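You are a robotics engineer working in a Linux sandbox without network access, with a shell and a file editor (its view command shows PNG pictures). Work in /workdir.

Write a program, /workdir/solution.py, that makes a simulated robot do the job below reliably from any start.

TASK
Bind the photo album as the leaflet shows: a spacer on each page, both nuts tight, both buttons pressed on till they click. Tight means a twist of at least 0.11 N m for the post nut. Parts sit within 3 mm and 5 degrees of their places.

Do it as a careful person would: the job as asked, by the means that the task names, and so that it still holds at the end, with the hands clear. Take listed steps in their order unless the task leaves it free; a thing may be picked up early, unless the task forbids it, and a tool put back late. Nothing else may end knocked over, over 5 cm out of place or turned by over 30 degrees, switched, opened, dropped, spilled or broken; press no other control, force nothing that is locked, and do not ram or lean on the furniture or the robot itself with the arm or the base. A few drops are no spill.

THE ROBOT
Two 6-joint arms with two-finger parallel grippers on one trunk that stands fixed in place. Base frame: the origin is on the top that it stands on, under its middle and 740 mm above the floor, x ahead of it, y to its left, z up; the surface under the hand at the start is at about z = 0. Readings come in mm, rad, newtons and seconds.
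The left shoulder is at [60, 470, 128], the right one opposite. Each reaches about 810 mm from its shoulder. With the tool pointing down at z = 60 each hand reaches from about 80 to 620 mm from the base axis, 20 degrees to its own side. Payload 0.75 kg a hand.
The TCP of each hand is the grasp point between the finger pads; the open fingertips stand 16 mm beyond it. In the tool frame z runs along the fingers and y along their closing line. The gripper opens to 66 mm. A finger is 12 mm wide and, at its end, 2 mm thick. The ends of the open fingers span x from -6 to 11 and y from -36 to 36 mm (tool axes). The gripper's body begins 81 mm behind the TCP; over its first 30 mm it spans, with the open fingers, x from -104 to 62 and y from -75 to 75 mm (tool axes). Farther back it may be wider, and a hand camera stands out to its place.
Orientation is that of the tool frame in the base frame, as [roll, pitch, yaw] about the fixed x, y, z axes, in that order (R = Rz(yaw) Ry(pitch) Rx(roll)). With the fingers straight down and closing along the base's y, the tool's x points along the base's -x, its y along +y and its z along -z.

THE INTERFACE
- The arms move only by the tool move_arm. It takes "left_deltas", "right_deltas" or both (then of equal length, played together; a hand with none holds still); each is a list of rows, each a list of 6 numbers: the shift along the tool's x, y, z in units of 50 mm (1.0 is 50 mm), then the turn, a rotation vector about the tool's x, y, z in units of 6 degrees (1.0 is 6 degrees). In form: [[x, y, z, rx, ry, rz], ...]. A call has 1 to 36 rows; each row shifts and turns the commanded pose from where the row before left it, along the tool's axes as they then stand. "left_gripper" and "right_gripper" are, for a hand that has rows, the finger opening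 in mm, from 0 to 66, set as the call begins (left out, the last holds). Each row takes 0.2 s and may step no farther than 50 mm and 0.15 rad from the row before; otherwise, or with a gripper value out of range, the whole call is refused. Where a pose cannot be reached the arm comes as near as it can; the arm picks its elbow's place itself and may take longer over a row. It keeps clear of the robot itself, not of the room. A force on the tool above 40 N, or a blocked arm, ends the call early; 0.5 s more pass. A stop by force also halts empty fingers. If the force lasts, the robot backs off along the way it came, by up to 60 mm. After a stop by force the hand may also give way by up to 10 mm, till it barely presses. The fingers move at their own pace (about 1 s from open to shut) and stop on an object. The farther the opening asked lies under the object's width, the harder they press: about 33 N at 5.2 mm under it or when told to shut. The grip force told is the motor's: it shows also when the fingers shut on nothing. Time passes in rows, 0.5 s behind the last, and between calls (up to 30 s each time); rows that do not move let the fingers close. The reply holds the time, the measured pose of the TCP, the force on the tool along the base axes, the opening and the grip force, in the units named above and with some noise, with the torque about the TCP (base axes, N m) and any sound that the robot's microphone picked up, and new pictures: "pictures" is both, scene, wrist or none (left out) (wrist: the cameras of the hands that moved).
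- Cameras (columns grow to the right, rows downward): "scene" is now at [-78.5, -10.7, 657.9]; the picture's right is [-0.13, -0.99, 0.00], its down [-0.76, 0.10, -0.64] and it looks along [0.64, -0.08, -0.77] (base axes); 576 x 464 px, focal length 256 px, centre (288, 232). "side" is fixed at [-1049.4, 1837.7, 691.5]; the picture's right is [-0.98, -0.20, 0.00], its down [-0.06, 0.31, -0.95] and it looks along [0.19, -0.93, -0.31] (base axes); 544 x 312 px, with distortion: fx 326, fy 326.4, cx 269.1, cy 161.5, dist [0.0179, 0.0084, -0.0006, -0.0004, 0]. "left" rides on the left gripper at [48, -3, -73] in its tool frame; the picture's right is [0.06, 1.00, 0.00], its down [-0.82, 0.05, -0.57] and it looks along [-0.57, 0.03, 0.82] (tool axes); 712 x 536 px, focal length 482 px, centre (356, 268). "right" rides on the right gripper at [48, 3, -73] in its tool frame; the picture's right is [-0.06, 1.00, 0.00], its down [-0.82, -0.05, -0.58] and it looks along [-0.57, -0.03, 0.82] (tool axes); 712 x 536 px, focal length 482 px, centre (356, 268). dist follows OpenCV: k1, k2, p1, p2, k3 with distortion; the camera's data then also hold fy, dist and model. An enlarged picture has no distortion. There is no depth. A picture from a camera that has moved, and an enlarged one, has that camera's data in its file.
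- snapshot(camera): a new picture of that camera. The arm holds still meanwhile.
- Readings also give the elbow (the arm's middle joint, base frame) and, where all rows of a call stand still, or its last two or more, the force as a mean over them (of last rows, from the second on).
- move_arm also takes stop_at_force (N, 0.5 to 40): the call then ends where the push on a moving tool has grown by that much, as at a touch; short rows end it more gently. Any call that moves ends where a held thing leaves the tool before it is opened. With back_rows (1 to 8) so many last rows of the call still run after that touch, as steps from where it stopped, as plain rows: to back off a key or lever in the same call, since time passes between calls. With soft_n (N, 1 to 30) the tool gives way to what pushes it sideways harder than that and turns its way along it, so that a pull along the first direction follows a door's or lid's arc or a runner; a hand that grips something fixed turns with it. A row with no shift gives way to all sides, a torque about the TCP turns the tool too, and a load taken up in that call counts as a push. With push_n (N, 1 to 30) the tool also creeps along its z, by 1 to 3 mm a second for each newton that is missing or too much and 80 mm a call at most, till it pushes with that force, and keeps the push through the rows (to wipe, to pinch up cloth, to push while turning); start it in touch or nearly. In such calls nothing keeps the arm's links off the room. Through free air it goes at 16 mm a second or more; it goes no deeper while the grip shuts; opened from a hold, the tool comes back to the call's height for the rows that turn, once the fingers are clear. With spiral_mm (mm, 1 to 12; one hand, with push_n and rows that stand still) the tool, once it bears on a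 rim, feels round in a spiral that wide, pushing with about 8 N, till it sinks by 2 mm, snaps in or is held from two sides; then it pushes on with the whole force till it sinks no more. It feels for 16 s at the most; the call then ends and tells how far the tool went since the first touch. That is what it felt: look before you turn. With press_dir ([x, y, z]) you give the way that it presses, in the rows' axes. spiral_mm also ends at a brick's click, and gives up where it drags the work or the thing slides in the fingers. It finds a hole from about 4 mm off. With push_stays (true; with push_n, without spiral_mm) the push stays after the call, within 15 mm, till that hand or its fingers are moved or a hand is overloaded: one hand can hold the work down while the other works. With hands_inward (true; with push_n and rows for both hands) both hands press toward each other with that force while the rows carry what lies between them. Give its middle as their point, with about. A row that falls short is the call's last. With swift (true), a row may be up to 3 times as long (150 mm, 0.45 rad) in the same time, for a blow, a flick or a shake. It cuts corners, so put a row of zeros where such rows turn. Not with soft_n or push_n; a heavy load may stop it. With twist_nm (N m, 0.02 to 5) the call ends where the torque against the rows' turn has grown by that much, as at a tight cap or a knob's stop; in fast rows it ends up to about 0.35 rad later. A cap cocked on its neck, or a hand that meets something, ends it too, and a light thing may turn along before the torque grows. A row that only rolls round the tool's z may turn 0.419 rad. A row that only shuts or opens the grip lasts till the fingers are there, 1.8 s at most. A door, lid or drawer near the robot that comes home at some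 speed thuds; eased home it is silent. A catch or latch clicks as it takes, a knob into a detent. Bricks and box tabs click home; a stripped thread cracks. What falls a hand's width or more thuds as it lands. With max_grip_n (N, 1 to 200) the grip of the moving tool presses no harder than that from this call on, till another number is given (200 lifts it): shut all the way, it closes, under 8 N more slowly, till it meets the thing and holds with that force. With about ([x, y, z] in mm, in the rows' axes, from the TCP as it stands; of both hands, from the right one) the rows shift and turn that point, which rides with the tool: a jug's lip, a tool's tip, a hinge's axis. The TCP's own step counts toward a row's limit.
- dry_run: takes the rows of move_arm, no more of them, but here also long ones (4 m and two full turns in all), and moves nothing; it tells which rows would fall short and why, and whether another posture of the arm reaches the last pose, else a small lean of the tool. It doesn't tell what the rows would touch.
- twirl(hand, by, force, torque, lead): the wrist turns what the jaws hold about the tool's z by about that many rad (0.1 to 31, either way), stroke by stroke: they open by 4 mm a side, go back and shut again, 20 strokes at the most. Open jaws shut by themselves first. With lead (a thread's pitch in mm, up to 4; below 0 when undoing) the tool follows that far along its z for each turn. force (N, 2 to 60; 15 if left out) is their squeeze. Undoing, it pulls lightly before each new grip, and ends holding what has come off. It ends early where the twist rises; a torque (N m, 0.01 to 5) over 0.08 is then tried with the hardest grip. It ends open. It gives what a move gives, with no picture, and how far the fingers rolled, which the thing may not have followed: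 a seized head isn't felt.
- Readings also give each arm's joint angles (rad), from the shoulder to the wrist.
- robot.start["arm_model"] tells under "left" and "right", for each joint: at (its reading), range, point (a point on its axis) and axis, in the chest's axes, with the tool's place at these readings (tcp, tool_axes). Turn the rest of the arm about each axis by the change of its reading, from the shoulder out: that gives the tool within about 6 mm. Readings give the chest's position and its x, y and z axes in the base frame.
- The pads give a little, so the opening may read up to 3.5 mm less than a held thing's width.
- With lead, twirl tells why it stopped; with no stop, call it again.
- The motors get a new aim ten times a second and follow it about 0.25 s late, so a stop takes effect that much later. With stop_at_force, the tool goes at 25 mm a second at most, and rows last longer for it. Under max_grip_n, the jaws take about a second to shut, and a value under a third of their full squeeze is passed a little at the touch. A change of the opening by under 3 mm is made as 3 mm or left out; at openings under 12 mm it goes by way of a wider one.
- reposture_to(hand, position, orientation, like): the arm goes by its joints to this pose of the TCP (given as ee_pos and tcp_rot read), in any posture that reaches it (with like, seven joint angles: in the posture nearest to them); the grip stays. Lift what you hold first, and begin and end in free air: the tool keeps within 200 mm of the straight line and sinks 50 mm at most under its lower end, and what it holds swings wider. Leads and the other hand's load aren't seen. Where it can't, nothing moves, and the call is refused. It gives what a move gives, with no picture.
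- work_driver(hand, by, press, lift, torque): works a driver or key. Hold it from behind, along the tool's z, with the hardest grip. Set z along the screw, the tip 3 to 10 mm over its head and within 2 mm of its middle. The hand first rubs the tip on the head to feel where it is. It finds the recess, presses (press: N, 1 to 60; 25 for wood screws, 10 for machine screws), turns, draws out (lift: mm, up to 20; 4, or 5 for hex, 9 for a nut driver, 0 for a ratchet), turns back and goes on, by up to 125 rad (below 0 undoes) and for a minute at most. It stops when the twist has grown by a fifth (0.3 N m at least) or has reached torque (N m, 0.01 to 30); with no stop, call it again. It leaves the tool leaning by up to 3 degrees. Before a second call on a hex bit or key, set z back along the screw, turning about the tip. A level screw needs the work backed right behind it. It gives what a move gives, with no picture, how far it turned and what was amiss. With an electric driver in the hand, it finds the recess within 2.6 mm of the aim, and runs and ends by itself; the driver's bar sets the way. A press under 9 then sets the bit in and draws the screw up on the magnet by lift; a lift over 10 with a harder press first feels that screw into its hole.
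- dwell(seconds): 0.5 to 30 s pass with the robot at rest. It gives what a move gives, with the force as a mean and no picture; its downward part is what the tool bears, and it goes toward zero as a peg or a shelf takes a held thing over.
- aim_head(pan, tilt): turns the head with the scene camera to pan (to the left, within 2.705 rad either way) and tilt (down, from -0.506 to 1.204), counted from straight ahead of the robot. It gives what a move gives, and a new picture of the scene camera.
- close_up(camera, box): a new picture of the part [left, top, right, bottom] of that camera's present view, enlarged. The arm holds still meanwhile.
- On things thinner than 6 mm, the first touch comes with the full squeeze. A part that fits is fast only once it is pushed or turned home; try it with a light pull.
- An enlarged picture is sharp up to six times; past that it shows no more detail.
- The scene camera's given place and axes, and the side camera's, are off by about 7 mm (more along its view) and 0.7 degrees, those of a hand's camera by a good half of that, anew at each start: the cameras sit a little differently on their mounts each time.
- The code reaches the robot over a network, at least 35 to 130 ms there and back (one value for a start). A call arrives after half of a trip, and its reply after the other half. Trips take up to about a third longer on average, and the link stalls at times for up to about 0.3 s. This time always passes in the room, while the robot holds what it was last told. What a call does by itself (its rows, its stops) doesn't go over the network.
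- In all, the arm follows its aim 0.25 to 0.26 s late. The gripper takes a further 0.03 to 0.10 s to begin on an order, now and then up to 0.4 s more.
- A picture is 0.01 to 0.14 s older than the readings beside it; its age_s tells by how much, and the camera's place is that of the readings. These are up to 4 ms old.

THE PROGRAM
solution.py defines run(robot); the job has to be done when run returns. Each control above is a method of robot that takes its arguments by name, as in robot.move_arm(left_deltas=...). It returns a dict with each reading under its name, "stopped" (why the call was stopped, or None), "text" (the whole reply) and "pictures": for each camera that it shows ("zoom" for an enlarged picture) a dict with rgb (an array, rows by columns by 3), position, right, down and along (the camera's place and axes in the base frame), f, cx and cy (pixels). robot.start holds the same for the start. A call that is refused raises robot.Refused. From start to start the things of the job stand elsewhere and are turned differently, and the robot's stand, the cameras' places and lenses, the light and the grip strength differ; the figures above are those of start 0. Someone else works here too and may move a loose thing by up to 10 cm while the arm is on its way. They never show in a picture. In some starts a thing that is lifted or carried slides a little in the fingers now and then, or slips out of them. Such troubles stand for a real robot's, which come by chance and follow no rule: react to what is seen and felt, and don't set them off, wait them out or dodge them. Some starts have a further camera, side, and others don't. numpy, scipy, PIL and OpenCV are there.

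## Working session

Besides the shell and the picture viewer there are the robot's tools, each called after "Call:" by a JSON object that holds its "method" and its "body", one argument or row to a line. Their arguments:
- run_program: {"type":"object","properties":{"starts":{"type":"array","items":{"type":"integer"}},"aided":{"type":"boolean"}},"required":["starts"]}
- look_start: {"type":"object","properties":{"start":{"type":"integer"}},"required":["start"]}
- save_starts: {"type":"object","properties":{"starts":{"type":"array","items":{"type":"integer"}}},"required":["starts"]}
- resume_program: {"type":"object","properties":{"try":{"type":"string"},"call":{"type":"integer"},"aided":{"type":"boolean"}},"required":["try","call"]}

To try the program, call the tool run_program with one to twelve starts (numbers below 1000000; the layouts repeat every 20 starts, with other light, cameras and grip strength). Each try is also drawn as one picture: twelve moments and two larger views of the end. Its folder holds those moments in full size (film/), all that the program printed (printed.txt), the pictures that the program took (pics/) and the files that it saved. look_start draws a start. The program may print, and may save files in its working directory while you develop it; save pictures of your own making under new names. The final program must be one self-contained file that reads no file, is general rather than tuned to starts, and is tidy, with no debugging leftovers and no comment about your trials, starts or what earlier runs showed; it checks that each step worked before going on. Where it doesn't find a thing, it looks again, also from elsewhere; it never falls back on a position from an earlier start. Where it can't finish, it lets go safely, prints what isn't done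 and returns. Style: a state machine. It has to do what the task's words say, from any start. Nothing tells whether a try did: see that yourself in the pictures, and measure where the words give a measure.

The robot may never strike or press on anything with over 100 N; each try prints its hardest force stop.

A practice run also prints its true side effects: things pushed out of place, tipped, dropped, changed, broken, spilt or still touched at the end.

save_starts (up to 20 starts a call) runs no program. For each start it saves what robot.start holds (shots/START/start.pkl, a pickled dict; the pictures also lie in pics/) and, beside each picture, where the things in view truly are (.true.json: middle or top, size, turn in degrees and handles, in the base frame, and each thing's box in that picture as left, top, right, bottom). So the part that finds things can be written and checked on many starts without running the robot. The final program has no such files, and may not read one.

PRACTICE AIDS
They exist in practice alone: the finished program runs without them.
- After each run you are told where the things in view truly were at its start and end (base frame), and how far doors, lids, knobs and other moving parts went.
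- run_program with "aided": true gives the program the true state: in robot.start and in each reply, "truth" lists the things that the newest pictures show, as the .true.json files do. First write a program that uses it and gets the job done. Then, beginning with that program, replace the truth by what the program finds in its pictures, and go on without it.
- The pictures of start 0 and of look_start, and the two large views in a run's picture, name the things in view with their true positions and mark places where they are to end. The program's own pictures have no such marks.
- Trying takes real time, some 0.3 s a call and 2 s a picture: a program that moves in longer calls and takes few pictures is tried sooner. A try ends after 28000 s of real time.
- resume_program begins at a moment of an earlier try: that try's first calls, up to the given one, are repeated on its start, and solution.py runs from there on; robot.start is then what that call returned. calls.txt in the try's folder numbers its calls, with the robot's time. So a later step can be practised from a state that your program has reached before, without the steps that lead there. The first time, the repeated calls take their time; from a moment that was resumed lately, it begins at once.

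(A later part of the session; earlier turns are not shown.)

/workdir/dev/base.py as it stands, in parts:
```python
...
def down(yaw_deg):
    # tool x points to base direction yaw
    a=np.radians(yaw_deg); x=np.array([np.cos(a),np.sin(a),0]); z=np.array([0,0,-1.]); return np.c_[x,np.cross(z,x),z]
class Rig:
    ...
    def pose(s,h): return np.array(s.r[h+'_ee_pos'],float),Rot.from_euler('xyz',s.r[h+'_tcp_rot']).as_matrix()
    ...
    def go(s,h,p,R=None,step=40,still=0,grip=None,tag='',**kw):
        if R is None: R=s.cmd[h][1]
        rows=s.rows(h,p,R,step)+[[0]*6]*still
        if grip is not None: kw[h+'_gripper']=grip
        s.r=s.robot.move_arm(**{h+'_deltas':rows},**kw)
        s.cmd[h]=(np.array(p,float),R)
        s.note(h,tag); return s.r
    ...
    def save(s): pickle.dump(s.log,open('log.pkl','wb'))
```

View /workdir/v/a.png

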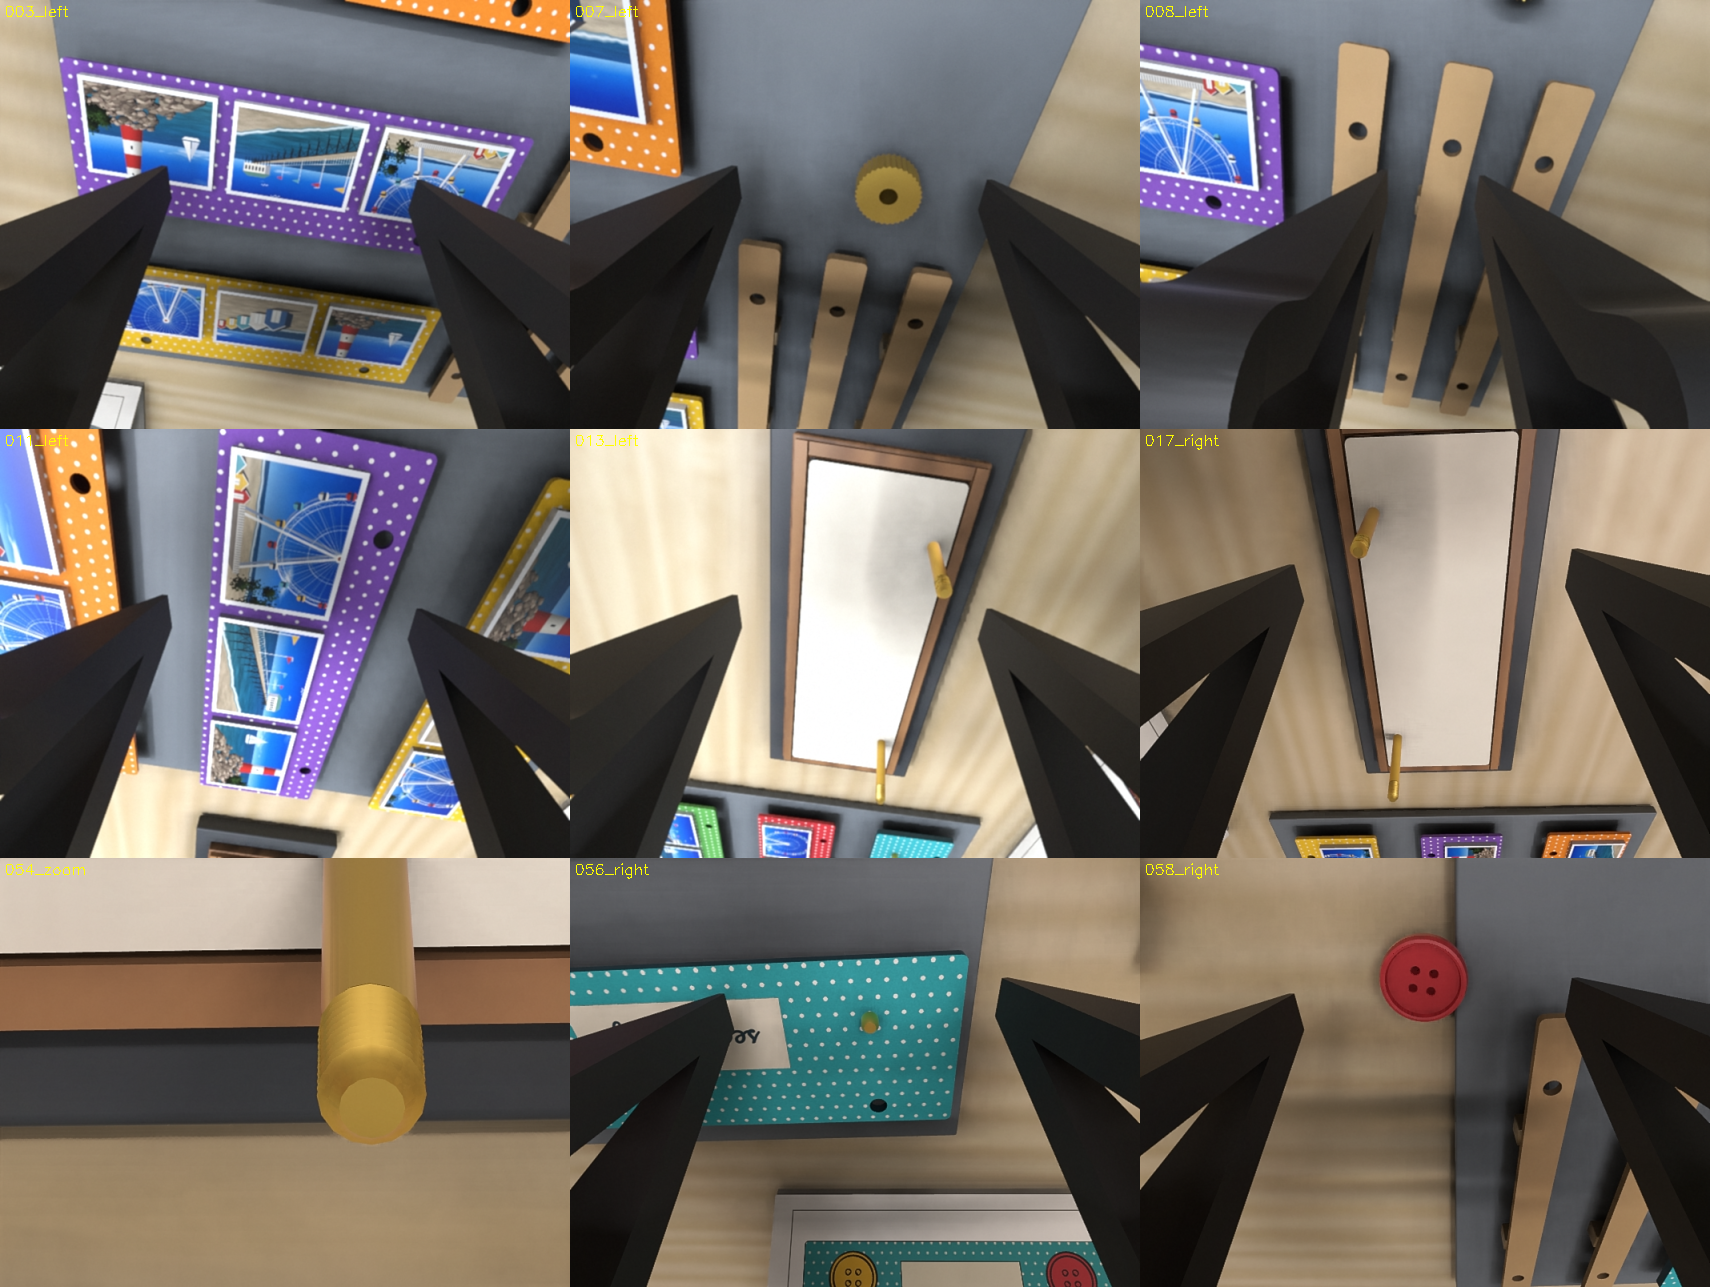

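```bash
cd /workdir; cat > dev/t1.py <<'E'
import numpy as np,cv2,json,glob
from scipy.spatial.transform import Rotation as Rot
from scipy.optimize import least_squares
from scipy.ndimage import map_coordinates,gaussian_filter
np.set_printoptions(precision=2,suppress=True,linewidth=200)
def load(f):
    j=json.load(open(f[:-4]+'.json')); j={k:np.array(v) for k,v in j.items()}; j['rgb']=cv2.imread(f)[...,::-1]; 
    R=np.c_[j['right'],j['down'],j['along']]; U,_,V=np.linalg.svd(R); j['R']=U@V; return j
def proj(c,R,t,X):
    v=(X-t)@R; return np.c_[c['cx']+c['f']*v[:,0]/v[:,2],c['cy']+c['f']*v[:,1]/v[:,2]]
def rect(cx,cy,a,b,z,n=40):
    P=[];T=[]
    C=np.array([[cx-a,cy-b,z],[cx+a,cy-b,z],[cx+a,cy+b,z],[cx-a,cy+b,z]],float)
    for i in range(4):
        d=C[(i+1)%4]-C[i]
        for s in np.linspace(.08,.92,n): P.append(C[i]+s*d);T.append(d/np.linalg.norm(d))
    return np.array(P),np.array(T)
def fit(c,R,t):
    g=gaussian_filter(c['rgb'][...,2].astype(float),0.8)
    P,T=rect(375,-30,29,85,21)
    for rad in (25,12,6,3,3):
        u=proj(c,R,t,P); out=np.cross(T,[0,0,1]); n=proj(c,R,t,P+.1*T)-u; n=np.c_[-n[:,1],n[:,0]]; n/=np.linalg.norm(n,axis=1)[:,None]
        n*=np.sign(((proj(c,R,t,P+.1*out)-u)*n).sum(1))[:,None]
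        s=np.arange(-rad,rad+.01,.25); S=u[:,None]+s[None,:,None]*n[:,None]
        I=map_coordinates(g,[S[...,1],S[...,0]],order=1,mode='nearest'); d=-np.gradient(gaussian_filter(I,(0,2)),axis=1)
        k=d.argmax(1); ok=(d.max(1)>2)&(u[:,1]>2)&(u[:,1]<533); m=u+s[k][:,None]*n
        f=lambda x:((proj(c,Rot.from_rotvec(x[:3]/100).as_matrix()@R,t+x[3:],P)-m)*n).sum(1)[ok]
        r=least_squares(f,np.zeros(6),loss='cauchy',f_scale=rad/8); R=Rot.from_rotvec(r.x[:3]/100).as_matrix()@R;t=t+r.x[3:]
    return R,t,np.median(abs(r.fun)),ok.sum()
def init(c):
    b=c['rgb'][...,2]; m=(b>0.8*np.percentile(b,97)).astype('u1'); m=cv2.morphologyEx(m,cv2.MORPH_OPEN,np.ones((5,5)))
    n,l,st,_=cv2.connectedComponentsWithStats(m); k=1+st[1:,4].argmax()
    h=cv2.convexHull(np.argwhere(l==k)[:,::-1].astype('f4')); return cv2.approxPolyN(h,4).reshape(4,2)
if __name__=='__main__':
    import pickle
    L=[l for l in pickle.load(open('runs/004_start0/log.pkl','rb')) if 'right' in l['pics']]
    fs=sorted(glob.glob('runs/004_start0/pics/*right.png'))[1:15]
    dR=None
    for f,l in zip(fs,L):
        c=load(f)
        if dR is None:
            q=init(c); C=np.array([[346,-115,21],[404,-115,21],[404,55,21],[346,55,21]],float); u=proj(c,c['R'],c['position'],C)
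            q=q[[np.linalg.norm(q-a,axis=1).argmin() for a in u]]
            K=np.array([[c['f'],0,c['cx']],[0,c['f'],c['cy']],[0,0,1]])
            _,rv,tv=cv2.solvePnP(C,q,K,None,flags=cv2.SOLVEPNP_IPPE); R=cv2.Rodrigues(rv)[0].T; t=-R@tv.ravel()
        else: R,t=dR@c['R'],c['position']+dt
        R,t,e,n=fit(c,R,t); dR=R@c['R'].T; dt=t-c['position']
        tcp=np.array(l['r']['right_ee_pos']); tt=t+dR@(tcp-c['position'])
        print(l['tag'].ljust(18),'dcam',dt,'drot',np.degrees(Rot.from_matrix(dR).as_rotvec()),'dtcp',tt-tcp,round(e,2),n,l['r']['right_joint angles'])
    im=c['rgb'][...,::-1].copy()
    for X in([397,-90,60],[397,30,60],[397,-90,21],[397,30,21]):
        u=proj(c,R,t,np.array([X],float))[0]; cv2.circle(im,(int(u[0]+.5),int(u[1]+.5)),2,(0,0,255),-1)
    cv2.imwrite('v/a.png',im)
E
python3 dev/t1.py
```

```text
tray               dcam [ 2.92 -0.24 -3.36] drot [-0.12  0.12  1.36] dtcp [ 1.66 -0.35 -3.46] 0.01 156 [0.888, 0.543, 0.0, 1.23, -0.007, 1.374, -0.684]
from[0, 0, 20]     dcam [ 2.8   2.98 -2.41] drot [-0.33 -0.08  1.39] dtcp [ 1.76  2.6  -2.68] 0.01 116 [0.89, 0.546, 0.0, 1.21, -0.007, 1.381, -0.681]
from[0, 0, 20]     dcam [ 2.96  2.49 -3.42] drot [-0.36  0.1   1.39] dtcp [ 1.68  2.08 -3.72] 0.01 116 [0.89, 0.546, 0.0, 1.211, -0.007, 1.379, -0.681]
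from[0, 0, 20]     dcam [ 2.96  2.73 -3.27] drot [-0.38  0.01  1.38] dtcp [ 1.8   2.3  -3.59] 0.0 116 [0.89, 0.546, 0.0, 1.215, -0.007, 1.377, -0.681]
from[20, 0, 0]     dcam [ 4.73  2.06 -4.12] drot [-0.4   0.04  1.18] dtcp [ 3.73  1.58 -4.45] 0.0 116 [0.89, 0.574, 0.0, 1.208, -0.007, 1.377, -0.684]
from[20, 0, 0]     dcam [ 4.75  2.04 -4.19] drot [-0.35  0.13  1.23] dtcp [ 3.59  1.62 -4.47] 0.01 116 [0.89, 0.571, 0.0, 1.215, -0.007, 1.374, -0.682]
from[-20, 0, 0]    dcam [ 1.69  3.2  -4.21] drot [-0.3  -0.02  1.51] dtcp [ 0.48  2.87 -4.46] 0.01 116 [0.894, 0.541, 0.0, 1.232, -0.009, 1.372, -0.672]
from[-20, 0, 0]    dcam [ 1.58  3.23 -3.89] drot [-0.33  0.07  1.51] dtcp [ 0.26  2.87 -4.17] 0.01 116 [0.895, 0.539, 0.0, 1.236, -0.009, 1.37, -0.672]
from[0, 20, 0]     dcam [ 1.91  4.89 -4.05] drot [-0.39  0.02  1.54] dtcp [ 0.64  4.42 -4.37] 0.02 117 [0.899, 0.567, 0.0, 1.215, -0.009, 1.375, -0.668]
from[0, 20, 0]     dcam [ 2.18  4.08 -4.03] drot [-0.35  0.02  1.5 ] dtcp [ 0.95  3.67 -4.32] 0.0 117 [0.901, 0.567, 0.0, 1.211, -0.009, 1.379, -0.667]
from[0, -20, 0]    dcam [ 3.56 -0.42 -4.15] drot [-0.11 -0.01  1.19] dtcp [ 2.6  -0.52 -4.25] 0.01 156 [0.894, 0.538, 0.0, 1.237, -0.009, 1.37, -0.679]
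from[0, -20, 0]    dcam [ 3.83 -0.3  -4.33] drot [-0.13  0.07  1.19] dtcp [ 2.76 -0.43 -4.44] 0.01 156 [0.892, 0.539, 0.0, 1.234, -0.009, 1.37, -0.681]
from[0, 0, -12]    dcam [ 2.78  1.86 -3.99] drot [-0.07 -0.04  1.37] dtcp [ 1.71  1.81 -4.04] 0.01 124 [0.892, 0.552, 0.0, 1.232, -0.009, 1.37, -0.679]
from[0, 0, -12]    dcam [ 2.94  3.   -4.16] drot [-0.35  0.05  1.39] dtcp [ 1.74  2.58 -4.45] 0.01 116 [0.892, 0.552, 0.0, 1.227, -0.009, 1.374, -0.679]
```

View /workdir/v/a.png

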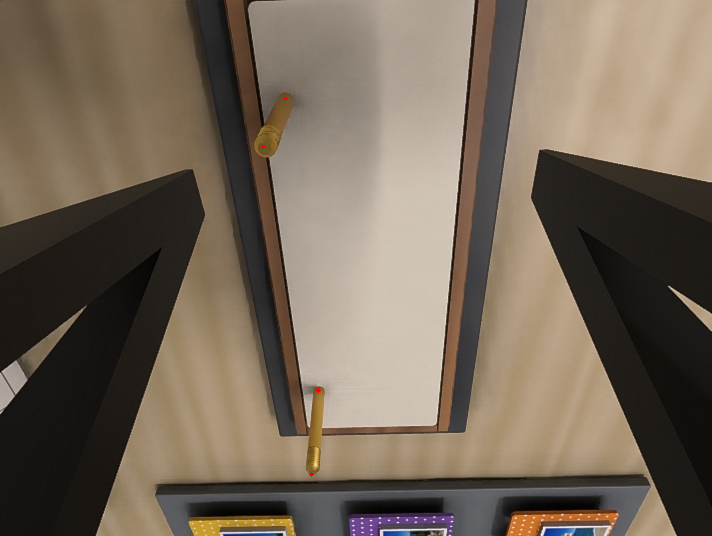

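```bash
cd /workdir; cat >> dev/base.py <<'E'
class Kin:
    def __init__(s,start,h):
        m=start['arm_model'][h]; k=[0,1,3,4,5,6]
        C=np.array(start['chest axes'],float).T; o=np.array(start['chest position'],float)
        s.at=np.array(m['at'])[k]; s.pt=np.array(m['point'])[k]@C.T+o; s.ax=np.array(m['axis'])[k]@C.T
        s.ax/=np.linalg.norm(s.ax,axis=1)[:,None]
        s.tcp=C@m['tcp']+o; U,_,V=np.linalg.svd(C@np.array(m['tool_axes']).T); s.R=U@V
    def fk(s,q,jac=False):
        R=np.eye(3);t=np.zeros(3);A=[];P=[]
        for a,p,d in zip(s.ax,s.pt,q-s.at):
            A.append(R@a);P.append(R@p+t)
            Q=Rot.from_rotvec(a*d).as_matrix(); t=t+R@(p-Q@p); R=R@Q
        p=R@s.tcp+t
        if jac: return p,R@s.R,np.r_[np.cross(A,p-np.array(P)).T,np.array(A).T]
        return p,R@s.R
    def ik(s,p,R,q):
        q=np.array(q,float)
        for i in range(60):
            p1,R1,J=s.fk(q,True); e=np.r_[p-p1,Rot.from_matrix(R@R1.T).as_rotvec()]
            d=np.linalg.solve(J,e); q+=d*min(1,.3/abs(d).max().clip(1e-9))
            if abs(d).max()<1e-8: break
        return q
def joints(r,h): return np.array(r[h+'_joint angles'])[[0,1,3,4,5,6]]
E
cat > dev/e3.py <<'E'
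def run(robot):
    g=Rig(robot)
    g.go('left',[250,350,200],down(180))
    h='right'; K=Kin(robot.start,h)
    g.go(h,[375,-200,150],down(270))
    P=np.array([375,-95,105.])
    g.go(h,P,down(270),pictures='wrist',tag='tray',still=2)
    q0=K.ik(P,down(270),joints(g.r,h))
    def gq(q,tag,**kw):
        p,R=K.fk(q); g.go(h,p,R,tag=tag,**kw); g.log[-1]['q']=q.copy(); g.log[-1]['qm']=K.ik(*g.pose(h),q)
    for j,st in((0,.004),(3,.008),(4,.006),(5,.012)):
        for k in [1,2,3,4,5,4,3,2,1,0,-1,-2,-3,-4,-5,-4,-3,-2,-1,0]:
            q=q0.copy(); q[j]+=k*st; gq(q,f'j{j}',still=1,pictures='wrist')
    st=np.array([.0015,.003,.003,.002,.002,.003])
    for k in list(range(1,13))+list(range(11,-13,-1))+list(range(-11,13))+list(range(11,-1,-1)):
        gq(q0+st*k*np.array([1,-1,1,1,1,1]),'all')
    print(robot.dry_run(right_deltas=[[0,0,0,0,0,0]])['text'])
    print(robot.dry_run(right_deltas=[[-20,0,0,0,0,0]])['text'])
    g.save()
E
cat dev/base.py dev/e3.py > solution.py
```

```text
(no output)
```

Call:
{"method": "run_program", "body": {
  "starts": [0,3]
}}

```text
start 0: the program ran to its end; ended at 145 s after 157 calls; force stops 0; side effects: none; picture: runs/005_start0/film.png
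truly, at the start (base frame, mm): album page middle [352.0, -279.0, 19.0], turned -89.0 degrees; spacer strip middle [405.0, 392.0, 18.0], turned 0.0 degrees; album page middle [270.0, 222.0, 19.0], turned -90.0 degrees; spacer strip middle [405.0, 362.0, 18.0], turned 0.0 degrees; album page middle [450.0, 222.0, 19.0], turned -90.0 degrees; spacer strip middle [405.0, 332.0, 18.0], turned 0.0 degrees; album page middle [262.0, -280.0, 19.0], turned -89.0 degrees; spacer strip middle [398.0, -395.0, 18.0], turned 1.0 degrees; album page middle [360.0, 222.0, 19.0], turned -90.0 degrees; spacer strip middle [399.0, -437.0, 18.0], turned 1.0 degrees; front cover middle [442.0, -278.0, 21.0], turned -89.0 degrees; post nut middle [292.0, 370.0, 14.0], turned -90.0 degrees; post nut middle [163.0, 148.0, 7.0], turned -20.0 degrees; snap button middle [305.0, -477.0, 6.0], turned -11.0 degrees; snap button middle [174.0, -208.0, 6.0], turned -5.0 degrees; back cover middle [375.0, -30.0, 39.0], turned -90.0 degrees
truly, at the end (base frame, mm): album page middle [352.0, -279.0, 19.0], turned -89.0 degrees; spacer strip middle [405.0, 392.0, 18.0], turned 0.0 degrees; album page middle [270.0, 222.0, 19.0], turned -90.0 degrees; spacer strip middle [405.0, 362.0, 18.0], turned 0.0 degrees; album page middle [450.0, 222.0, 19.0], turned -90.0 degrees; spacer strip middle [405.0, 332.0, 18.0], turned 0.0 degrees; album page middle [262.0, -280.0, 19.0], turned -89.0 degrees; spacer strip middle [398.0, -395.0, 18.0], turned 1.0 degrees; album page middle [360.0, 222.0, 19.0], turned -90.0 degrees; spacer strip middle [399.0, -437.0, 18.0], turned 1.0 degrees; front cover middle [442.0, -278.0, 21.0], turned -89.0 degrees; post nut middle [292.0, 370.0, 14.0], turned -90.0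 degrees; post nut middle [163.0, 148.0, 7.0], turned -20.0 degrees; snap button middle [305.0, -477.0, 6.0], turned -11.0 degrees; snap button middle [174.0, -208.0, 6.0], turned -5.0 degrees; back cover middle [375.0, -30.0, 39.0], turned -90.0 degrees
 0.0] T [-0.08, 0.01, 0.08] w 66.0 
all right t 135.1 cmd [357.69 -96.64 111.42] meas [360.5 -98.2 104.2] err [ 2.81 -1.56 -7.22] [-1.08  0.25 -0.04] F [4.6, 5.7, -1.3] T [0.03, -0.11, 0.1] w 66.0 
all right t 135.8 cmd [356.12 -96.82 112.  ] meas [359.2 -97.3 105. ] err [ 3.08 -0.48 -7.  ] [-0.95 -0.02  0.01] F [6.7, 7.2, 0.1] T [0.03, -0.09, 0.07] w 66.0 
all right t 136.6 cmd [357.69 -96.64 111.42] meas [358.6 -98.1 104.4] err [ 0.91 -1.46 -7.02] [-1.08  0.25 -0.16] F [2.3, 2.7, -2.2] T [0.04, -0.07, 0.0] w 66.0 
all right t 137.4 cmd [359.26 -96.47 110.84] meas [358.6 -98.1 104.6] err [-0.66 -1.63 -6.24] [-1.11  0.41 -0.26] F [-1.0, -2.3, -3.0] T [0.06, -0.09, 0.01] w 66.0 
all right t 138.2 cmd [360.84 -96.3  110.26] meas [360.1 -97.3 104.6] err [-0.74 -1.   -5.66] [-0.91  0.22 -0.14] F [-0.3, 0.6, -1.1] T [0.0, 0.06, -0.07] w 66.0 
all right t 139.0 cmd [362.41 -96.14 109.67] meas [360.1 -97.2 104.7] err [-2.31 -1.06 -4.97] [-0.93  0.38 -0.13] F [-3.4, -3.0, -2.1] T [0.01, 0.04, -0.09] w 66.0 
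all right t 139.8 cmd [363.98 -95.98 109.09] meas [360.8 -96.6 106.2] err [-3.18 -0.62 -2.89] [-0.78  0.42 -0.07] F [-4.2, -4.8, -0.5] T [-0.05, 0.08, -0.07] w 66.0 
all right t 140.6 cmd [365.56 -95.82 108.51] meas [362.3 -96.9 106.3] err [-3.26 -1.08 -2.21] [-0.86  0.06 -0.05] F [-3.8, -2.2, -1.1] T [-0.02, 0.08, -0.07] w 66.0 
all right t 141.4 cmd [367.13 -95.67 107.93] meas [363.5 -96.1 107.1] err [-3.63 -0.43 -0.83] [-0.71  0.05 -0.16] F [-5.2, -5.6, -2.0] T [-0.02, 0.03, -0.08] w 66.0 
all right t 142.2 cmd [368.71 -95.53 107.34] meas [365.2 -96.7 107.7] err [-3.51 -1.17  0.36] [-0.62  0.03  0.25] F [-6.3, -5.9, -0.9] T [-0.02, 0.05, -0.06] w 66.0 
all right t 142.9 cmd [370.28 -95.39 106.76] meas [367.3 -94.8 106.6] err [-2.98  0.59 -0.16] [-0.58  0.13  0.14] F [-6.1, -6.2, -1.3] T [0.01, 0.02, -0.08] w 66.0 
all right t 143.7 cmd [371.85 -95.25 106.17] meas [369.4 -95.2 106.7] err [-2.45  0.05  0.53] [-0.37  0.17  0.03] F [-5.2, -6.2, -1.4] T [-0.07, 0.09, -0.07] w 66.0 
all right t 144.5 cmd [373.43 -95.12 105.59] meas [370.5 -95.5 106.4] err [-2.93 -0.38  0.81] [-0.38  0.33 -0.08] F [-5.5, -6.8, -1.0] T [0.01, 0.05, -0.07] w 66.0 
all right t 145.3 cmd [375. -95. 105.] meas [372.4 -96.6 106. ] err [-2.6 -1.6  1. ] [-0.69  0.03  0.1 ] F [-5.3, -6.5, -1.0] T [-0.06, 0.07, -0.07] w 66.0 
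every row is in reach
right hand would fall short: row 1 (row 1: the arm is stretched; short by 892.0 mm and 0.0 rad; no clear posture reaches the last pose from here)

start 3: the program ran to its end; ended at 141 s after 157 calls; force stops 0; side effects: none; picture: runs/005_start3/film.png
truly, at the start (base frame, mm): album page middle [342.0, -280.0, 19.0], turned -82.0 degrees; spacer strip middle [405.0, 392.0, 18.0], turned 0.0 degrees; album page middle [270.0, 222.0, 19.0], turned -90.0 degrees; spacer strip middle [405.0, 362.0, 18.0], turned 0.0 degrees; album page middle [450.0, 222.0, 19.0], turned -90.0 degrees; spacer strip middle [405.0, 332.0, 18.0], turned 0.0 degrees; album page middle [253.0, -292.0, 19.0], turned -82.0 degrees; spacer strip middle [402.0, -389.0, 18.0], turned 8.0 degrees; album page middle [360.0, 222.0, 19.0], turned -90.0 degrees; spacer strip middle [408.0, -430.0, 18.0], turned 8.0 degrees; front cover middle [432.0, -268.0, 21.0], turned -82.0 degrees; post nut middle [292.0, 370.0, 14.0], turned -90.0 degrees; post nut middle [78.0, 307.0, 7.0], turned -131.0 degrees; snap button middle [329.0, -479.0, 9.0], turned -34.0 degrees; snap button middle [107.0, -334.0, 6.0], turned -99.0 degrees; back cover middle [375.0, -30.0, 39.0], turned -90.0 degrees
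truly, at the end (base frame, mm): album page middle [342.0, -280.0, 19.0], turned -82.0 degrees; spacer strip middle [405.0, 392.0, 18.0], turned 0.0 degrees; album page middle [270.0, 222.0, 19.0], turned -90.0 degrees; spacer strip middle [405.0, 362.0, 18.0], turned 0.0 degrees; album page middle [450.0, 222.0, 19.0], turned -90.0 degrees; spacer strip middle [405.0, 332.0, 18.0], turned 0.0 degrees; album page middle [253.0, -292.0, 19.0], turned -82.0 degrees; spacer strip middle [402.0, -389.0, 18.0], turned 8.0 degrees; album page middle [360.0, 222.0, 19.0], turned -90.0 degrees; spacer strip middle [408.0, -430.0, 18.0], turned 8.0 degrees; front cover middle [432.0, -268.0, 21.0], turned -82.0 degrees; post nut middle [292.0, 370.0, 14.0], turned -90.0 degrees; post nut middle [78.0, 307.0, 7.0], turned -131.0 degrees; snap button middle [329.0, -479.0, 9.0], turned -34.0 degrees; snap button middle [107.0, -334.0, 6.0], turned -99.0 degrees; back cover middle [375.0, -30.0, 39.0], turned -90.0 degrees
1.1] T [0.05, -0.06, 0.04] w 66.0 
all right t 130.9 cmd [357.69 -96.64 111.42] meas [361.6 -96.5 104.7] err [ 3.91  0.14 -6.72] [-0.57  0.13 -0.04] F [7.3, 8.2, -0.1] T [-0.01, -0.09, 0.01] w 66.0 
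all right t 131.7 cmd [356.12 -96.82 112.  ] meas [360.5 -97.1 105.4] err [ 4.38 -0.28 -6.6 ] [-0.66  0.14  0.01] F [5.9, 4.8, -1.0] T [0.07, -0.04, 0.08] w 66.0 
all right t 132.5 cmd [357.69 -96.64 111.42] meas [359.5 -96.8 105.5] err [ 1.81 -0.16 -5.92] [-0.74  0.3   0.01] F [2.4, 3.2, -1.1] T [0.04, -0.04, 0.01] w 66.0 
all right t 133.2 cmd [359.26 -96.46 110.84] meas [359.5 -96.8 105.6] err [ 0.24 -0.34 -5.24] [-0.76  0.46 -0.09] F [2.7, 2.4, -0.4] T [-0.02, 0.05, 0.02] w 66.0 
all right t 134.0 cmd [360.84 -96.3  110.26] meas [359.4 -96.9 105.8] err [-1.44 -0.6  -4.46] [-0.78  0.62 -0.2 ] F [-2.0, -1.6, -2.4] T [0.08, 0.01, -0.07] w 66.0 
all right t 134.8 cmd [362.41 -96.13 109.68] meas [360.4 -97.8 105.9] err [-2.01 -1.67 -3.78] [-1.04  0.44 -0.25] F [-0.3, -1.7, -0.8] T [0.0, 0.08, -0.14] w 66.0 
all right t 135.5 cmd [363.98 -95.97 109.1 ] meas [360.8 -97.4 106.4] err [-3.18 -1.43 -2.7 ] [-0.95  0.48 -0.18] F [-5.8, -6.0, -2.3] T [-0.01, 0.02, -0.09] w 66.0 
all right t 136.3 cmd [365.56 -95.82 108.51] meas [362.5 -95.8 106.6] err [-3.06  0.02 -1.91] [-0.58  0.11  0.17] F [-4.5, -3.9, -2.1] T [-0.01, 0.08, -0.08] w 66.0 
all right t 137.0 cmd [367.13 -95.67 107.93] meas [363.  -96.2 107. ] err [-4.13 -0.53 -0.93] [-0.59  0.39 -0.05] F [-6.1, -6.5, -2.1] T [0.0, -0.01, -0.1] w 66.0 
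all right t 137.8 cmd [368.71 -95.53 107.34] meas [365.7 -95.4 107.7] err [-3.01  0.13  0.36] [-0.33 -0.09 -0.1 ] F [-2.4, -1.2, 1.1] T [-0.06, 0.06, -0.03] w 66.0 
all right t 138.6 cmd [370.28 -95.39 106.76] meas [366.3 -94.8 107.4] err [-3.98  0.59  0.64] [-0.35  0.07 -0.2 ] F [-6.7, -7.5, -2.2] T [0.05, -0.01, -0.08] w 66.0 
all right t 139.3 cmd [371.85 -95.25 106.17] meas [369.3 -94.7 106.7] err [-2.55  0.55  0.53] [-0.14  0.    0.2 ] F [-4.6, -5.7, -1.8] T [-0.03, 0.05, -0.11] w 66.0 
all right t 140.1 cmd [373.43 -95.12 105.59] meas [369.9 -95.  106.3] err [-3.53  0.12  0.71] [-0.27  0.05  0.1 ] F [-5.2, -6.3, -1.5] T [-0.02, 0.05, -0.08] w 66.0 
all right t 140.9 cmd [375. -95. 105.] meas [371.4 -94.9 105.9] err [-3.6  0.1  0.9] [-0.29  0.21 -0.01] F [-6.6, -7.0, -1.0] T [0.07, -0.01, -0.1] w 66.0 
every row is in reach
right hand would fall short: row 1 (row 1: the arm is stretched; short by 892.0 mm and 0.0 rad; no clear posture reaches the last pose from here)
```

```bash
cd /workdir; python3 -c "import matplotlib; print(matplotlib.__version__)"; cat > dev/t2.py <<'E'
import sys; sys.path.insert(0,'dev')
from t1 import *
from base import *
import pickle
out={}
for run,s in (('005_start0',0),('005_start3',3)):
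    LL=pickle.load(open(f'runs/{run}/log.pkl','rb')); L=[l for l in LL if 'right' in l['pics']]
    fs=sorted(glob.glob(f'runs/{run}/pics/*right.png'))[1:]
    dR=None; rec=[]
    for f,l in zip(fs,L):
        c=load(f)
        if dR is None:
            q=init(c); C=np.array([[346,-115,21],[404,-115,21],[404,55,21],[346,55,21]],float); u=proj(c,c['R'],c['position'],C)
            q=q[[np.linalg.norm(q-a,axis=1).argmin() for a in u]]
            K=np.array([[c['f'],0,c['cx']],[0,c['f'],c['cy']],[0,0,1]])
            _,rv,tv=cv2.solvePnP(C,q,K,None,flags=cv2.SOLVEPNP_IPPE); R=cv2.Rodrigues(rv)[0].T; t=-R@tv.ravel()
        else: R,t=dR@c['R'],c['position']+dt
        R,t,e,n=fit(c,R,t); dR=R@c['R'].T; dt=t-c['position']
        tcp=np.array(l['r']['right_ee_pos']); tt=t+dR@(tcp-c['position'])
        if 'q' in l: rec.append((l['tag'],l['q'],l['qm'],joints(l['r'],'right'),tt-tcp,np.degrees(Rot.from_matrix(dR).as_rotvec()),n))
    out[s]=rec,[(l['q'],l['qm'],joints(l['r'],'right')) for l in LL if l['tag']=='all']
pickle.dump(out,open('v/t2.pkl','wb'))
E
python3 dev/t2.py; python3 - <<'E'
import pickle,numpy as np
np.set_printoptions(precision=1,suppress=True,linewidth=250)
o=pickle.load(open('/workdir/v/t2.pkl','rb'))
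for s in o:
    rec,al=o[s]; q0=al[-1][0]
    print('start',s)
    for k,j in enumerate((0,3,4,5)):
        r=rec[20*k:20*k+20]
        print(' joint',j); print('  cmd ',np.array([x[1][j]-q0[j] for x in r])*1e3); print('  meas',np.array([x[3][j]-q0[j] for x in r])*1e3)
        print('  dx  ',np.array([x[4][0] for x in r]));print('  dy  ',np.array([x[4][1] for x in r]));print('  dz  ',np.array([x[4][2] for x in r]))
        print('  rz mrad',np.array([x[5][2] for x in r])*17.45)
    if s==0:
      for j in range(6):
        print(j,'cmd ',np.round(np.array([x[0][j]-q0[j] for x in al[:48]])*1e3).astype(int)); print(j,'meas',np.round(np.array([x[2][j]-q0[j] for x in al[:48]])*1e3).astype(int))
E
```

```text
start 0
 joint 0
  cmd  [  4.   8.  12.  16.  20.  16.  12.   8.   4.   0.  -4.  -8. -12. -16. -20. -16. -12.  -8.  -4.   0.]
  meas [  4.1   4.1   9.1  11.1  18.1  18.1  18.1  15.1  11.1   4.1   4.1  -0.9  -4.9  -9.9 -12.9 -12.9 -12.9 -11.9  -9.9  -4.9]
  dx   [1.6 1.5 1.9 1.8 2.1 1.6 1.4 2.1 2.  1.7 1.8 1.9 1.6 1.6 1.7 1.7 1.7 1.9 1.7 1.8]
  dy   [1.5 1.4 1.6 1.5 1.3 1.4 1.4 1.6 1.5 1.6 1.6 1.7 1.6 1.6 1.7 1.7 1.7 1.7 1.7 1.6]
  dz   [-4.1 -4.2 -4.3 -4.1 -4.2 -4.1 -4.1 -4.4 -4.1 -4.1 -4.2 -4.2 -4.3 -4.1 -4.3 -4.3 -4.3 -4.2 -4.2 -4.4]
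  rz mrad [24.  23.9 24.2 24.1 24.5 23.9 23.8 23.9 23.5 23.9 23.8 23.9 23.7 23.5 24.2 24.1 24.1 23.7 23.7 23.8]
 joint 3
  cmd  [  8.  16.  24.  32.  40.  32.  24.  16.   8.   0.  -8. -16. -24. -32. -40. -32. -24. -16.  -8.   0.]
  meas [ -1.4   3.6  10.6  24.6  28.6  26.6  19.6  10.6  -1.4  -1.4 -13.4 -23.4 -23.4 -36.4 -43.4 -37.4 -34.4 -20.4 -15.4  -9.4]
  dx   [1.5 1.7 1.8 1.7 1.8 1.3 1.7 1.7 1.8 1.7 1.8 2.  1.9 2.  1.9 1.8 1.6 2.  1.7 2.1]
  dy   [1.5 1.8 1.5 1.7 1.6 1.8 1.7 1.5 1.4 1.5 1.7 1.6 1.6 1.7 1.6 1.6 1.4 1.5 1.7 1.5]
  dz   [-4.4 -4.2 -4.3 -4.  -4.1 -4.2 -4.3 -4.3 -4.3 -4.4 -4.4 -4.4 -4.3 -4.4 -4.3 -4.  -4.3 -4.4 -4.5 -4.2]
  rz mrad [24.  23.9 23.9 23.9 23.7 23.5 23.7 23.9 23.6 23.9 23.7 23.3 23.5 23.6 23.4 23.7 23.6 24.3 23.9 23.9]
 joint 4
  cmd  [  6.  12.  18.  24.  30.  24.  18.  12.   6.   0.  -6. -12. -18. -24. -30. -24. -18. -12.  -6.   0.]
  meas [  9.1  11.1  13.1  30.1  30.1  30.1  23.1  18.1  13.1   9.1   2.1  -0.9 -11.9 -18.9 -23.9 -20.9 -18.9  -6.9  -2.9   0.1]
  dx   [1.9 1.8 1.9 1.7 1.6 1.6 1.7 1.8 1.8 1.6 1.8 1.7 1.7 2.  2.  2.  1.9 1.7 1.9 1.7]
  dy   [1.9 1.9 1.5 1.6 1.6 1.6 1.7 1.5 1.5 1.6 1.6 1.4 1.4 1.6 1.5 1.6 1.6 1.6 1.7 1.7]
  dz   [-4.4 -4.3 -4.1 -4.2 -4.2 -4.2 -4.4 -4.3 -4.2 -4.3 -4.5 -4.2 -4.2 -4.2 -4.2 -4.2 -4.2 -4.1 -4.1 -4.5]
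  rz mrad [23.9 23.7 24.1 23.9 23.9 23.9 24.  23.8 23.9 23.8 23.8 23.9 23.9 23.4 23.7 23.8 23.8 23.6 23.7 24. ]
 joint 5
  cmd  [ 12.  24.  36.  48.  60.  48.  36.  24.  12.   0. -12. -24. -36. -48. -60. -48. -36. -24. -12.   0.]
  meas [  6.2  20.2  32.2  46.2  55.2  55.2  43.2  31.2  18.2   6.2  -7.8 -14.8 -28.8 -42.8 -56.8 -50.8 -37.8 -30.8 -16.8  -5.8]
  dx   [1.8 1.8 1.9 2.1 2.2 1.8 2.  1.8 1.7 1.8 2.4 1.8 2.1 1.5 1.5 1.6 1.8 1.6 1.6 1.7]
  dy   [1.6 1.7 1.5 1.6 1.8 1.6 1.6 1.5 1.4 1.6 2.2 1.8 1.3 1.4 1.5 1.5 1.8 1.8 1.6 1.6]
  dz   [-4.2 -4.4 -4.5 -4.3 -4.2 -4.1 -4.1 -4.3 -4.3 -4.4 -4.2 -4.2 -4.2 -4.3 -4.2 -4.6 -4.3 -4.4 -4.4 -4.3]
  rz mrad [23.8 24.1 24.3 23.6 25.7 23.7 24.  24.1 23.9 23.6 21.1 23.1 23.7 23.9 24.  23.9 23.8 24.3 23.5 23.7]
0 cmd  [  1   3   4   6   7   9  10  12  13  15  16  18  16  15  13  12  10   9   7   6   4   3   1   0  -1  -3  -4  -6  -7  -9 -10 -12 -13 -15 -16 -18 -16 -15 -13 -12 -10  -9  -7  -6  -4  -3  -1   0]
0 meas [  1   1   1   1   2   6   8   9   9  15  15  15  15  16  16  16  15  15  15  13  11  11   9   8   4   2   1  -3  -3  -3  -5  -6  -8 -10 -10 -13 -13 -13 -13 -13 -13 -13 -10 -10  -8  -6  -5  -3]
1 cmd  [ -3  -6  -9 -12 -15 -18 -21 -24 -27 -30 -33 -36 -33 -30 -27 -24 -21 -18 -15 -12  -9  -6  -3   0   3   6   9  12  15  18  21  24  27  30  33  36  33  30  27  24  21  18  15  12   9   6   3   0]
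1 meas [  6   6   6   4   4   4  -1  -5  -8 -12 -15 -15 -15 -15 -15 -15 -15 -15 -15 -15 -12 -12  -7  -3  -1   2   4   7  11  14  16  23  30  30  32  39  41  41  41  41  39  39  35  35  34  30  25  20]
2 cmd  [  3   6   9  12  15  18  21  24  27  30  33  36  33  30  27  24  21  18  15  12   9   6   3   0  -3  -6  -9 -12 -15 -18 -21 -24 -27 -30 -33 -36 -33 -30 -27 -24 -21 -18 -15 -12  -9  -6  -3   0]
2 meas [ -5  -5  -1   6   8   8  13  18  22  25  27  27  29  27  27  27  23  20  15  15  13  13   8   2   1  -1  -5  -8 -12 -13 -17 -26 -33 -33 -34 -43 -45 -45 -45 -38 -36 -31 -24 -22 -20 -19 -15  -6]
3 cmd  [  2   4   6   8  10  12  14  16  18  20  22  24  22  20  18  16  14  12  10   8   6   4   2   0  -2  -4  -6  -8 -10 -12 -14 -16 -18 -20 -22 -24 -22 -20 -18 -16 -14 -12 -10  -8  -6  -4  -2   0]
3 meas [ -6  -2  -2  -2   1   1   3   6  11  11  11  17  17  13  13   6   6   6   6   6   3  -2  -6  -6  -6  -6  -6  -6 -18 -18 -18 -18 -22 -23 -25 -25 -25 -25 -25 -25 -20 -20 -20 -15 -15 -13 -13 -13]
4 cmd  [  2   4   6   8  10  12  14  16  18  20  22  24  22  20  18  16  14  12  10   8   6   4   2   0  -2  -4  -6  -8 -10 -12 -14 -16 -18 -20 -22 -24 -22 -20 -18 -16 -14 -12 -10  -8  -6  -4  -2   0]
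4 meas [  9   9   9   7  18  18  18  16  16  20  20  28  28  23  21  21  21  21  21  16  11   6   7   7   4   4   4   0  -1  -3  -8  -7  -7 -12 -12 -10 -10 -10 -10 -12 -12 -12 -12   0   0   0   0  -1]
5 cmd  [  3   6   9  12  15  18  21  24  27  30  33  36  33  30  27  24  21  18  15  12   9   6   3   0  -3  -6  -9 -12 -15 -18 -21 -24 -27 -30 -33 -36 -33 -30 -27 -24 -21 -18 -15 -12  -9  -6  -3   0]
5 meas [ -4   1   3   6  13  17  18  20  20  34  36  36  36  36  36  34  24  24  22  20  18  18  10   8   4   3   1 -11 -13 -13 -15 -15 -24 -25 -25 -29 -29 -29 -29 -29 -24 -20 -18 -18 -15  -8  -6  -3]
start 3
 joint 0
  cmd  [  4.   8.  12.  16.  20.  16.  12.   8.   4.   0.  -4.  -8. -12. -16. -20. -16. -12.  -8.  -4.   0.]
  meas [  1.6   5.6   8.6  14.6  14.6  15.6  15.6  15.6  12.6   8.6   3.6   1.6  -6.4  -6.4 -13.4 -13.4 -13.4 -10.4  -5.4  -5.4]
  dx   [-3.6 -3.6 -3.5 -3.5 -3.7 -3.6 -3.6 -3.6 -3.5 -3.5 -3.8 -3.5 -3.4 -3.3 -3.6 -3.6 -3.5 -3.7 -3.6 -3.6]
  dy   [-1.3 -1.2 -1.  -1.3 -1.4 -1.4 -1.3 -1.3 -1.4 -1.3 -1.1 -1.2 -0.8 -0.9 -1.1 -1.2 -1.1 -1.2 -1.1 -1.3]
  dz   [1.  1.  1.  1.1 1.1 1.2 1.1 1.  1.  1.2 1.2 0.9 1.2 1.1 0.8 0.8 0.8 1.  0.9 1. ]
  rz mrad [-47.2 -46.7 -46.8 -46.9 -46.6 -46.4 -46.9 -47.  -47.1 -46.5 -46.6 -46.7 -46.7 -46.8 -46.8 -46.5 -46.6 -47.  -46.6 -46.9]
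 joint 3
  cmd  [  8.  16.  24.  32.  40.  32.  24.  16.   8.   0.  -8. -16. -24. -32. -40. -32. -24. -16.  -8.   0.]
  meas [ -2.5   9.5  21.5  21.5  31.5  28.5  19.5   9.5   5.5  -2.5 -13.5 -16.5 -23.5 -30.5 -41.5 -41.5 -29.5 -23.5 -11.5  -6.5]
  dx   [-3.5 -3.4 -3.4 -3.4 -3.1 -3.4 -3.2 -3.5 -3.5 -3.6 -3.7 -3.5 -3.4 -3.4 -3.5 -3.6 -3.4 -3.6 -3.5 -3.5]
  dy   [-1.3 -1.1 -1.1 -1.1 -1.1 -1.  -1.1 -1.2 -1.3 -1.2 -1.1 -1.2 -1.1 -1.3 -1.4 -1.4 -1.2 -1.4 -1.3 -1.5]
  dz   [1.2 1.2 1.3 1.3 1.6 1.6 1.4 1.3 1.2 1.2 1.1 1.  0.7 0.8 0.6 0.5 0.9 1.1 1.  1.1]
  rz mrad [-46.5 -46.4 -46.3 -46.3 -46.1 -46.3 -46.5 -46.5 -46.8 -46.4 -46.8 -46.5 -47.  -46.9 -47.5 -47.6 -47.  -46.8 -46.9 -46.9]
 joint 4
  cmd  [  6.  12.  18.  24.  30.  24.  18.  12.   6.   0.  -6. -12. -18. -24. -30. -24. -18. -12.  -6.   0.]
  meas [  2.9   4.9  14.9  19.9  30.9  26.9  24.9  16.9  14.9   7.9  -2.1  -2.1  -8.1 -18.1 -25.1 -23.1 -13.1 -11.1  -8.1  -2.1]
  dx   [-3.5 -3.5 -3.6 -3.4 -3.4 -3.7 -3.5 -3.5 -3.6 -3.8 -3.8 -3.6 -3.4 -3.5 -3.4 -3.5 -3.8 -3.6 -3.5 -3.5]
  dy   [-1.1 -1.1 -1.2 -1.1 -1.1 -1.3 -1.3 -1.2 -1.2 -1.3 -1.2 -1.2 -1.3 -1.3 -1.3 -1.3 -1.3 -1.2 -1.2 -1.1]
  dz   [1.1 1.1 1.1 1.1 1.  1.  0.9 0.9 0.9 1.  1.1 1.  1.3 0.9 0.9 0.9 1.3 1.  1.  1.2]
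  rz mrad [-46.8 -46.8 -46.7 -46.8 -46.8 -46.8 -46.8 -46.7 -46.8 -46.7 -46.6 -46.6 -46.7 -46.8 -46.3 -46.8 -46.9 -46.8 -46.8 -46.9]
 joint 5
  cmd  [ 12.  24.  36.  48.  60.  48.  36.  24.  12.   0. -12. -24. -36. -48. -60. -48. -36. -24. -12.   0.]
  meas [  3.1  17.1  31.1  48.1  53.1  53.1  39.1  29.1  17.1   3.1  -9.9 -21.9 -23.9 -37.9 -45.9 -45.9 -38.9 -26.9 -14.9  -0.9]
  dx   [-3.5 -3.7 -3.5 -3.6 -3.6 -3.6 -3.5 -3.8 -3.4 -3.4 -3.5 -3.7 -3.7 -3.5 -3.6 -3.6 -3.5 -3.6 -3.7 -3.7]
  dy   [-0.9 -1.4 -1.4 -1.1 -1.5 -1.5 -0.9 -1.1 -1.2 -1.2 -1.1 -1.5 -1.2 -1.3 -1.3 -1.4 -1.3 -1.2 -1.4 -1.3]
  dz   [1.1 1.1 1.1 1.  1.  1.  1.1 0.8 1.1 0.9 1.1 0.9 1.1 1.  1.  1.  1.1 1.3 1.  1.2]
  rz mrad [-46.8 -47.1 -46.6 -47.  -47.1 -47.  -46.9 -46.8 -46.9 -46.7 -46.6 -46.7 -46.6 -46.9 -46.6 -46.6 -46.8 -46.8 -46.7 -46.9]Traceback (most recent call last):
  File "<string>", line 1, in <module>
    import matplotlib; print(matplotlib.__version__)
    ^^^^^^^^^^^^^^^^^
ModuleNotFoundError: No module named 'matplotlib'
```

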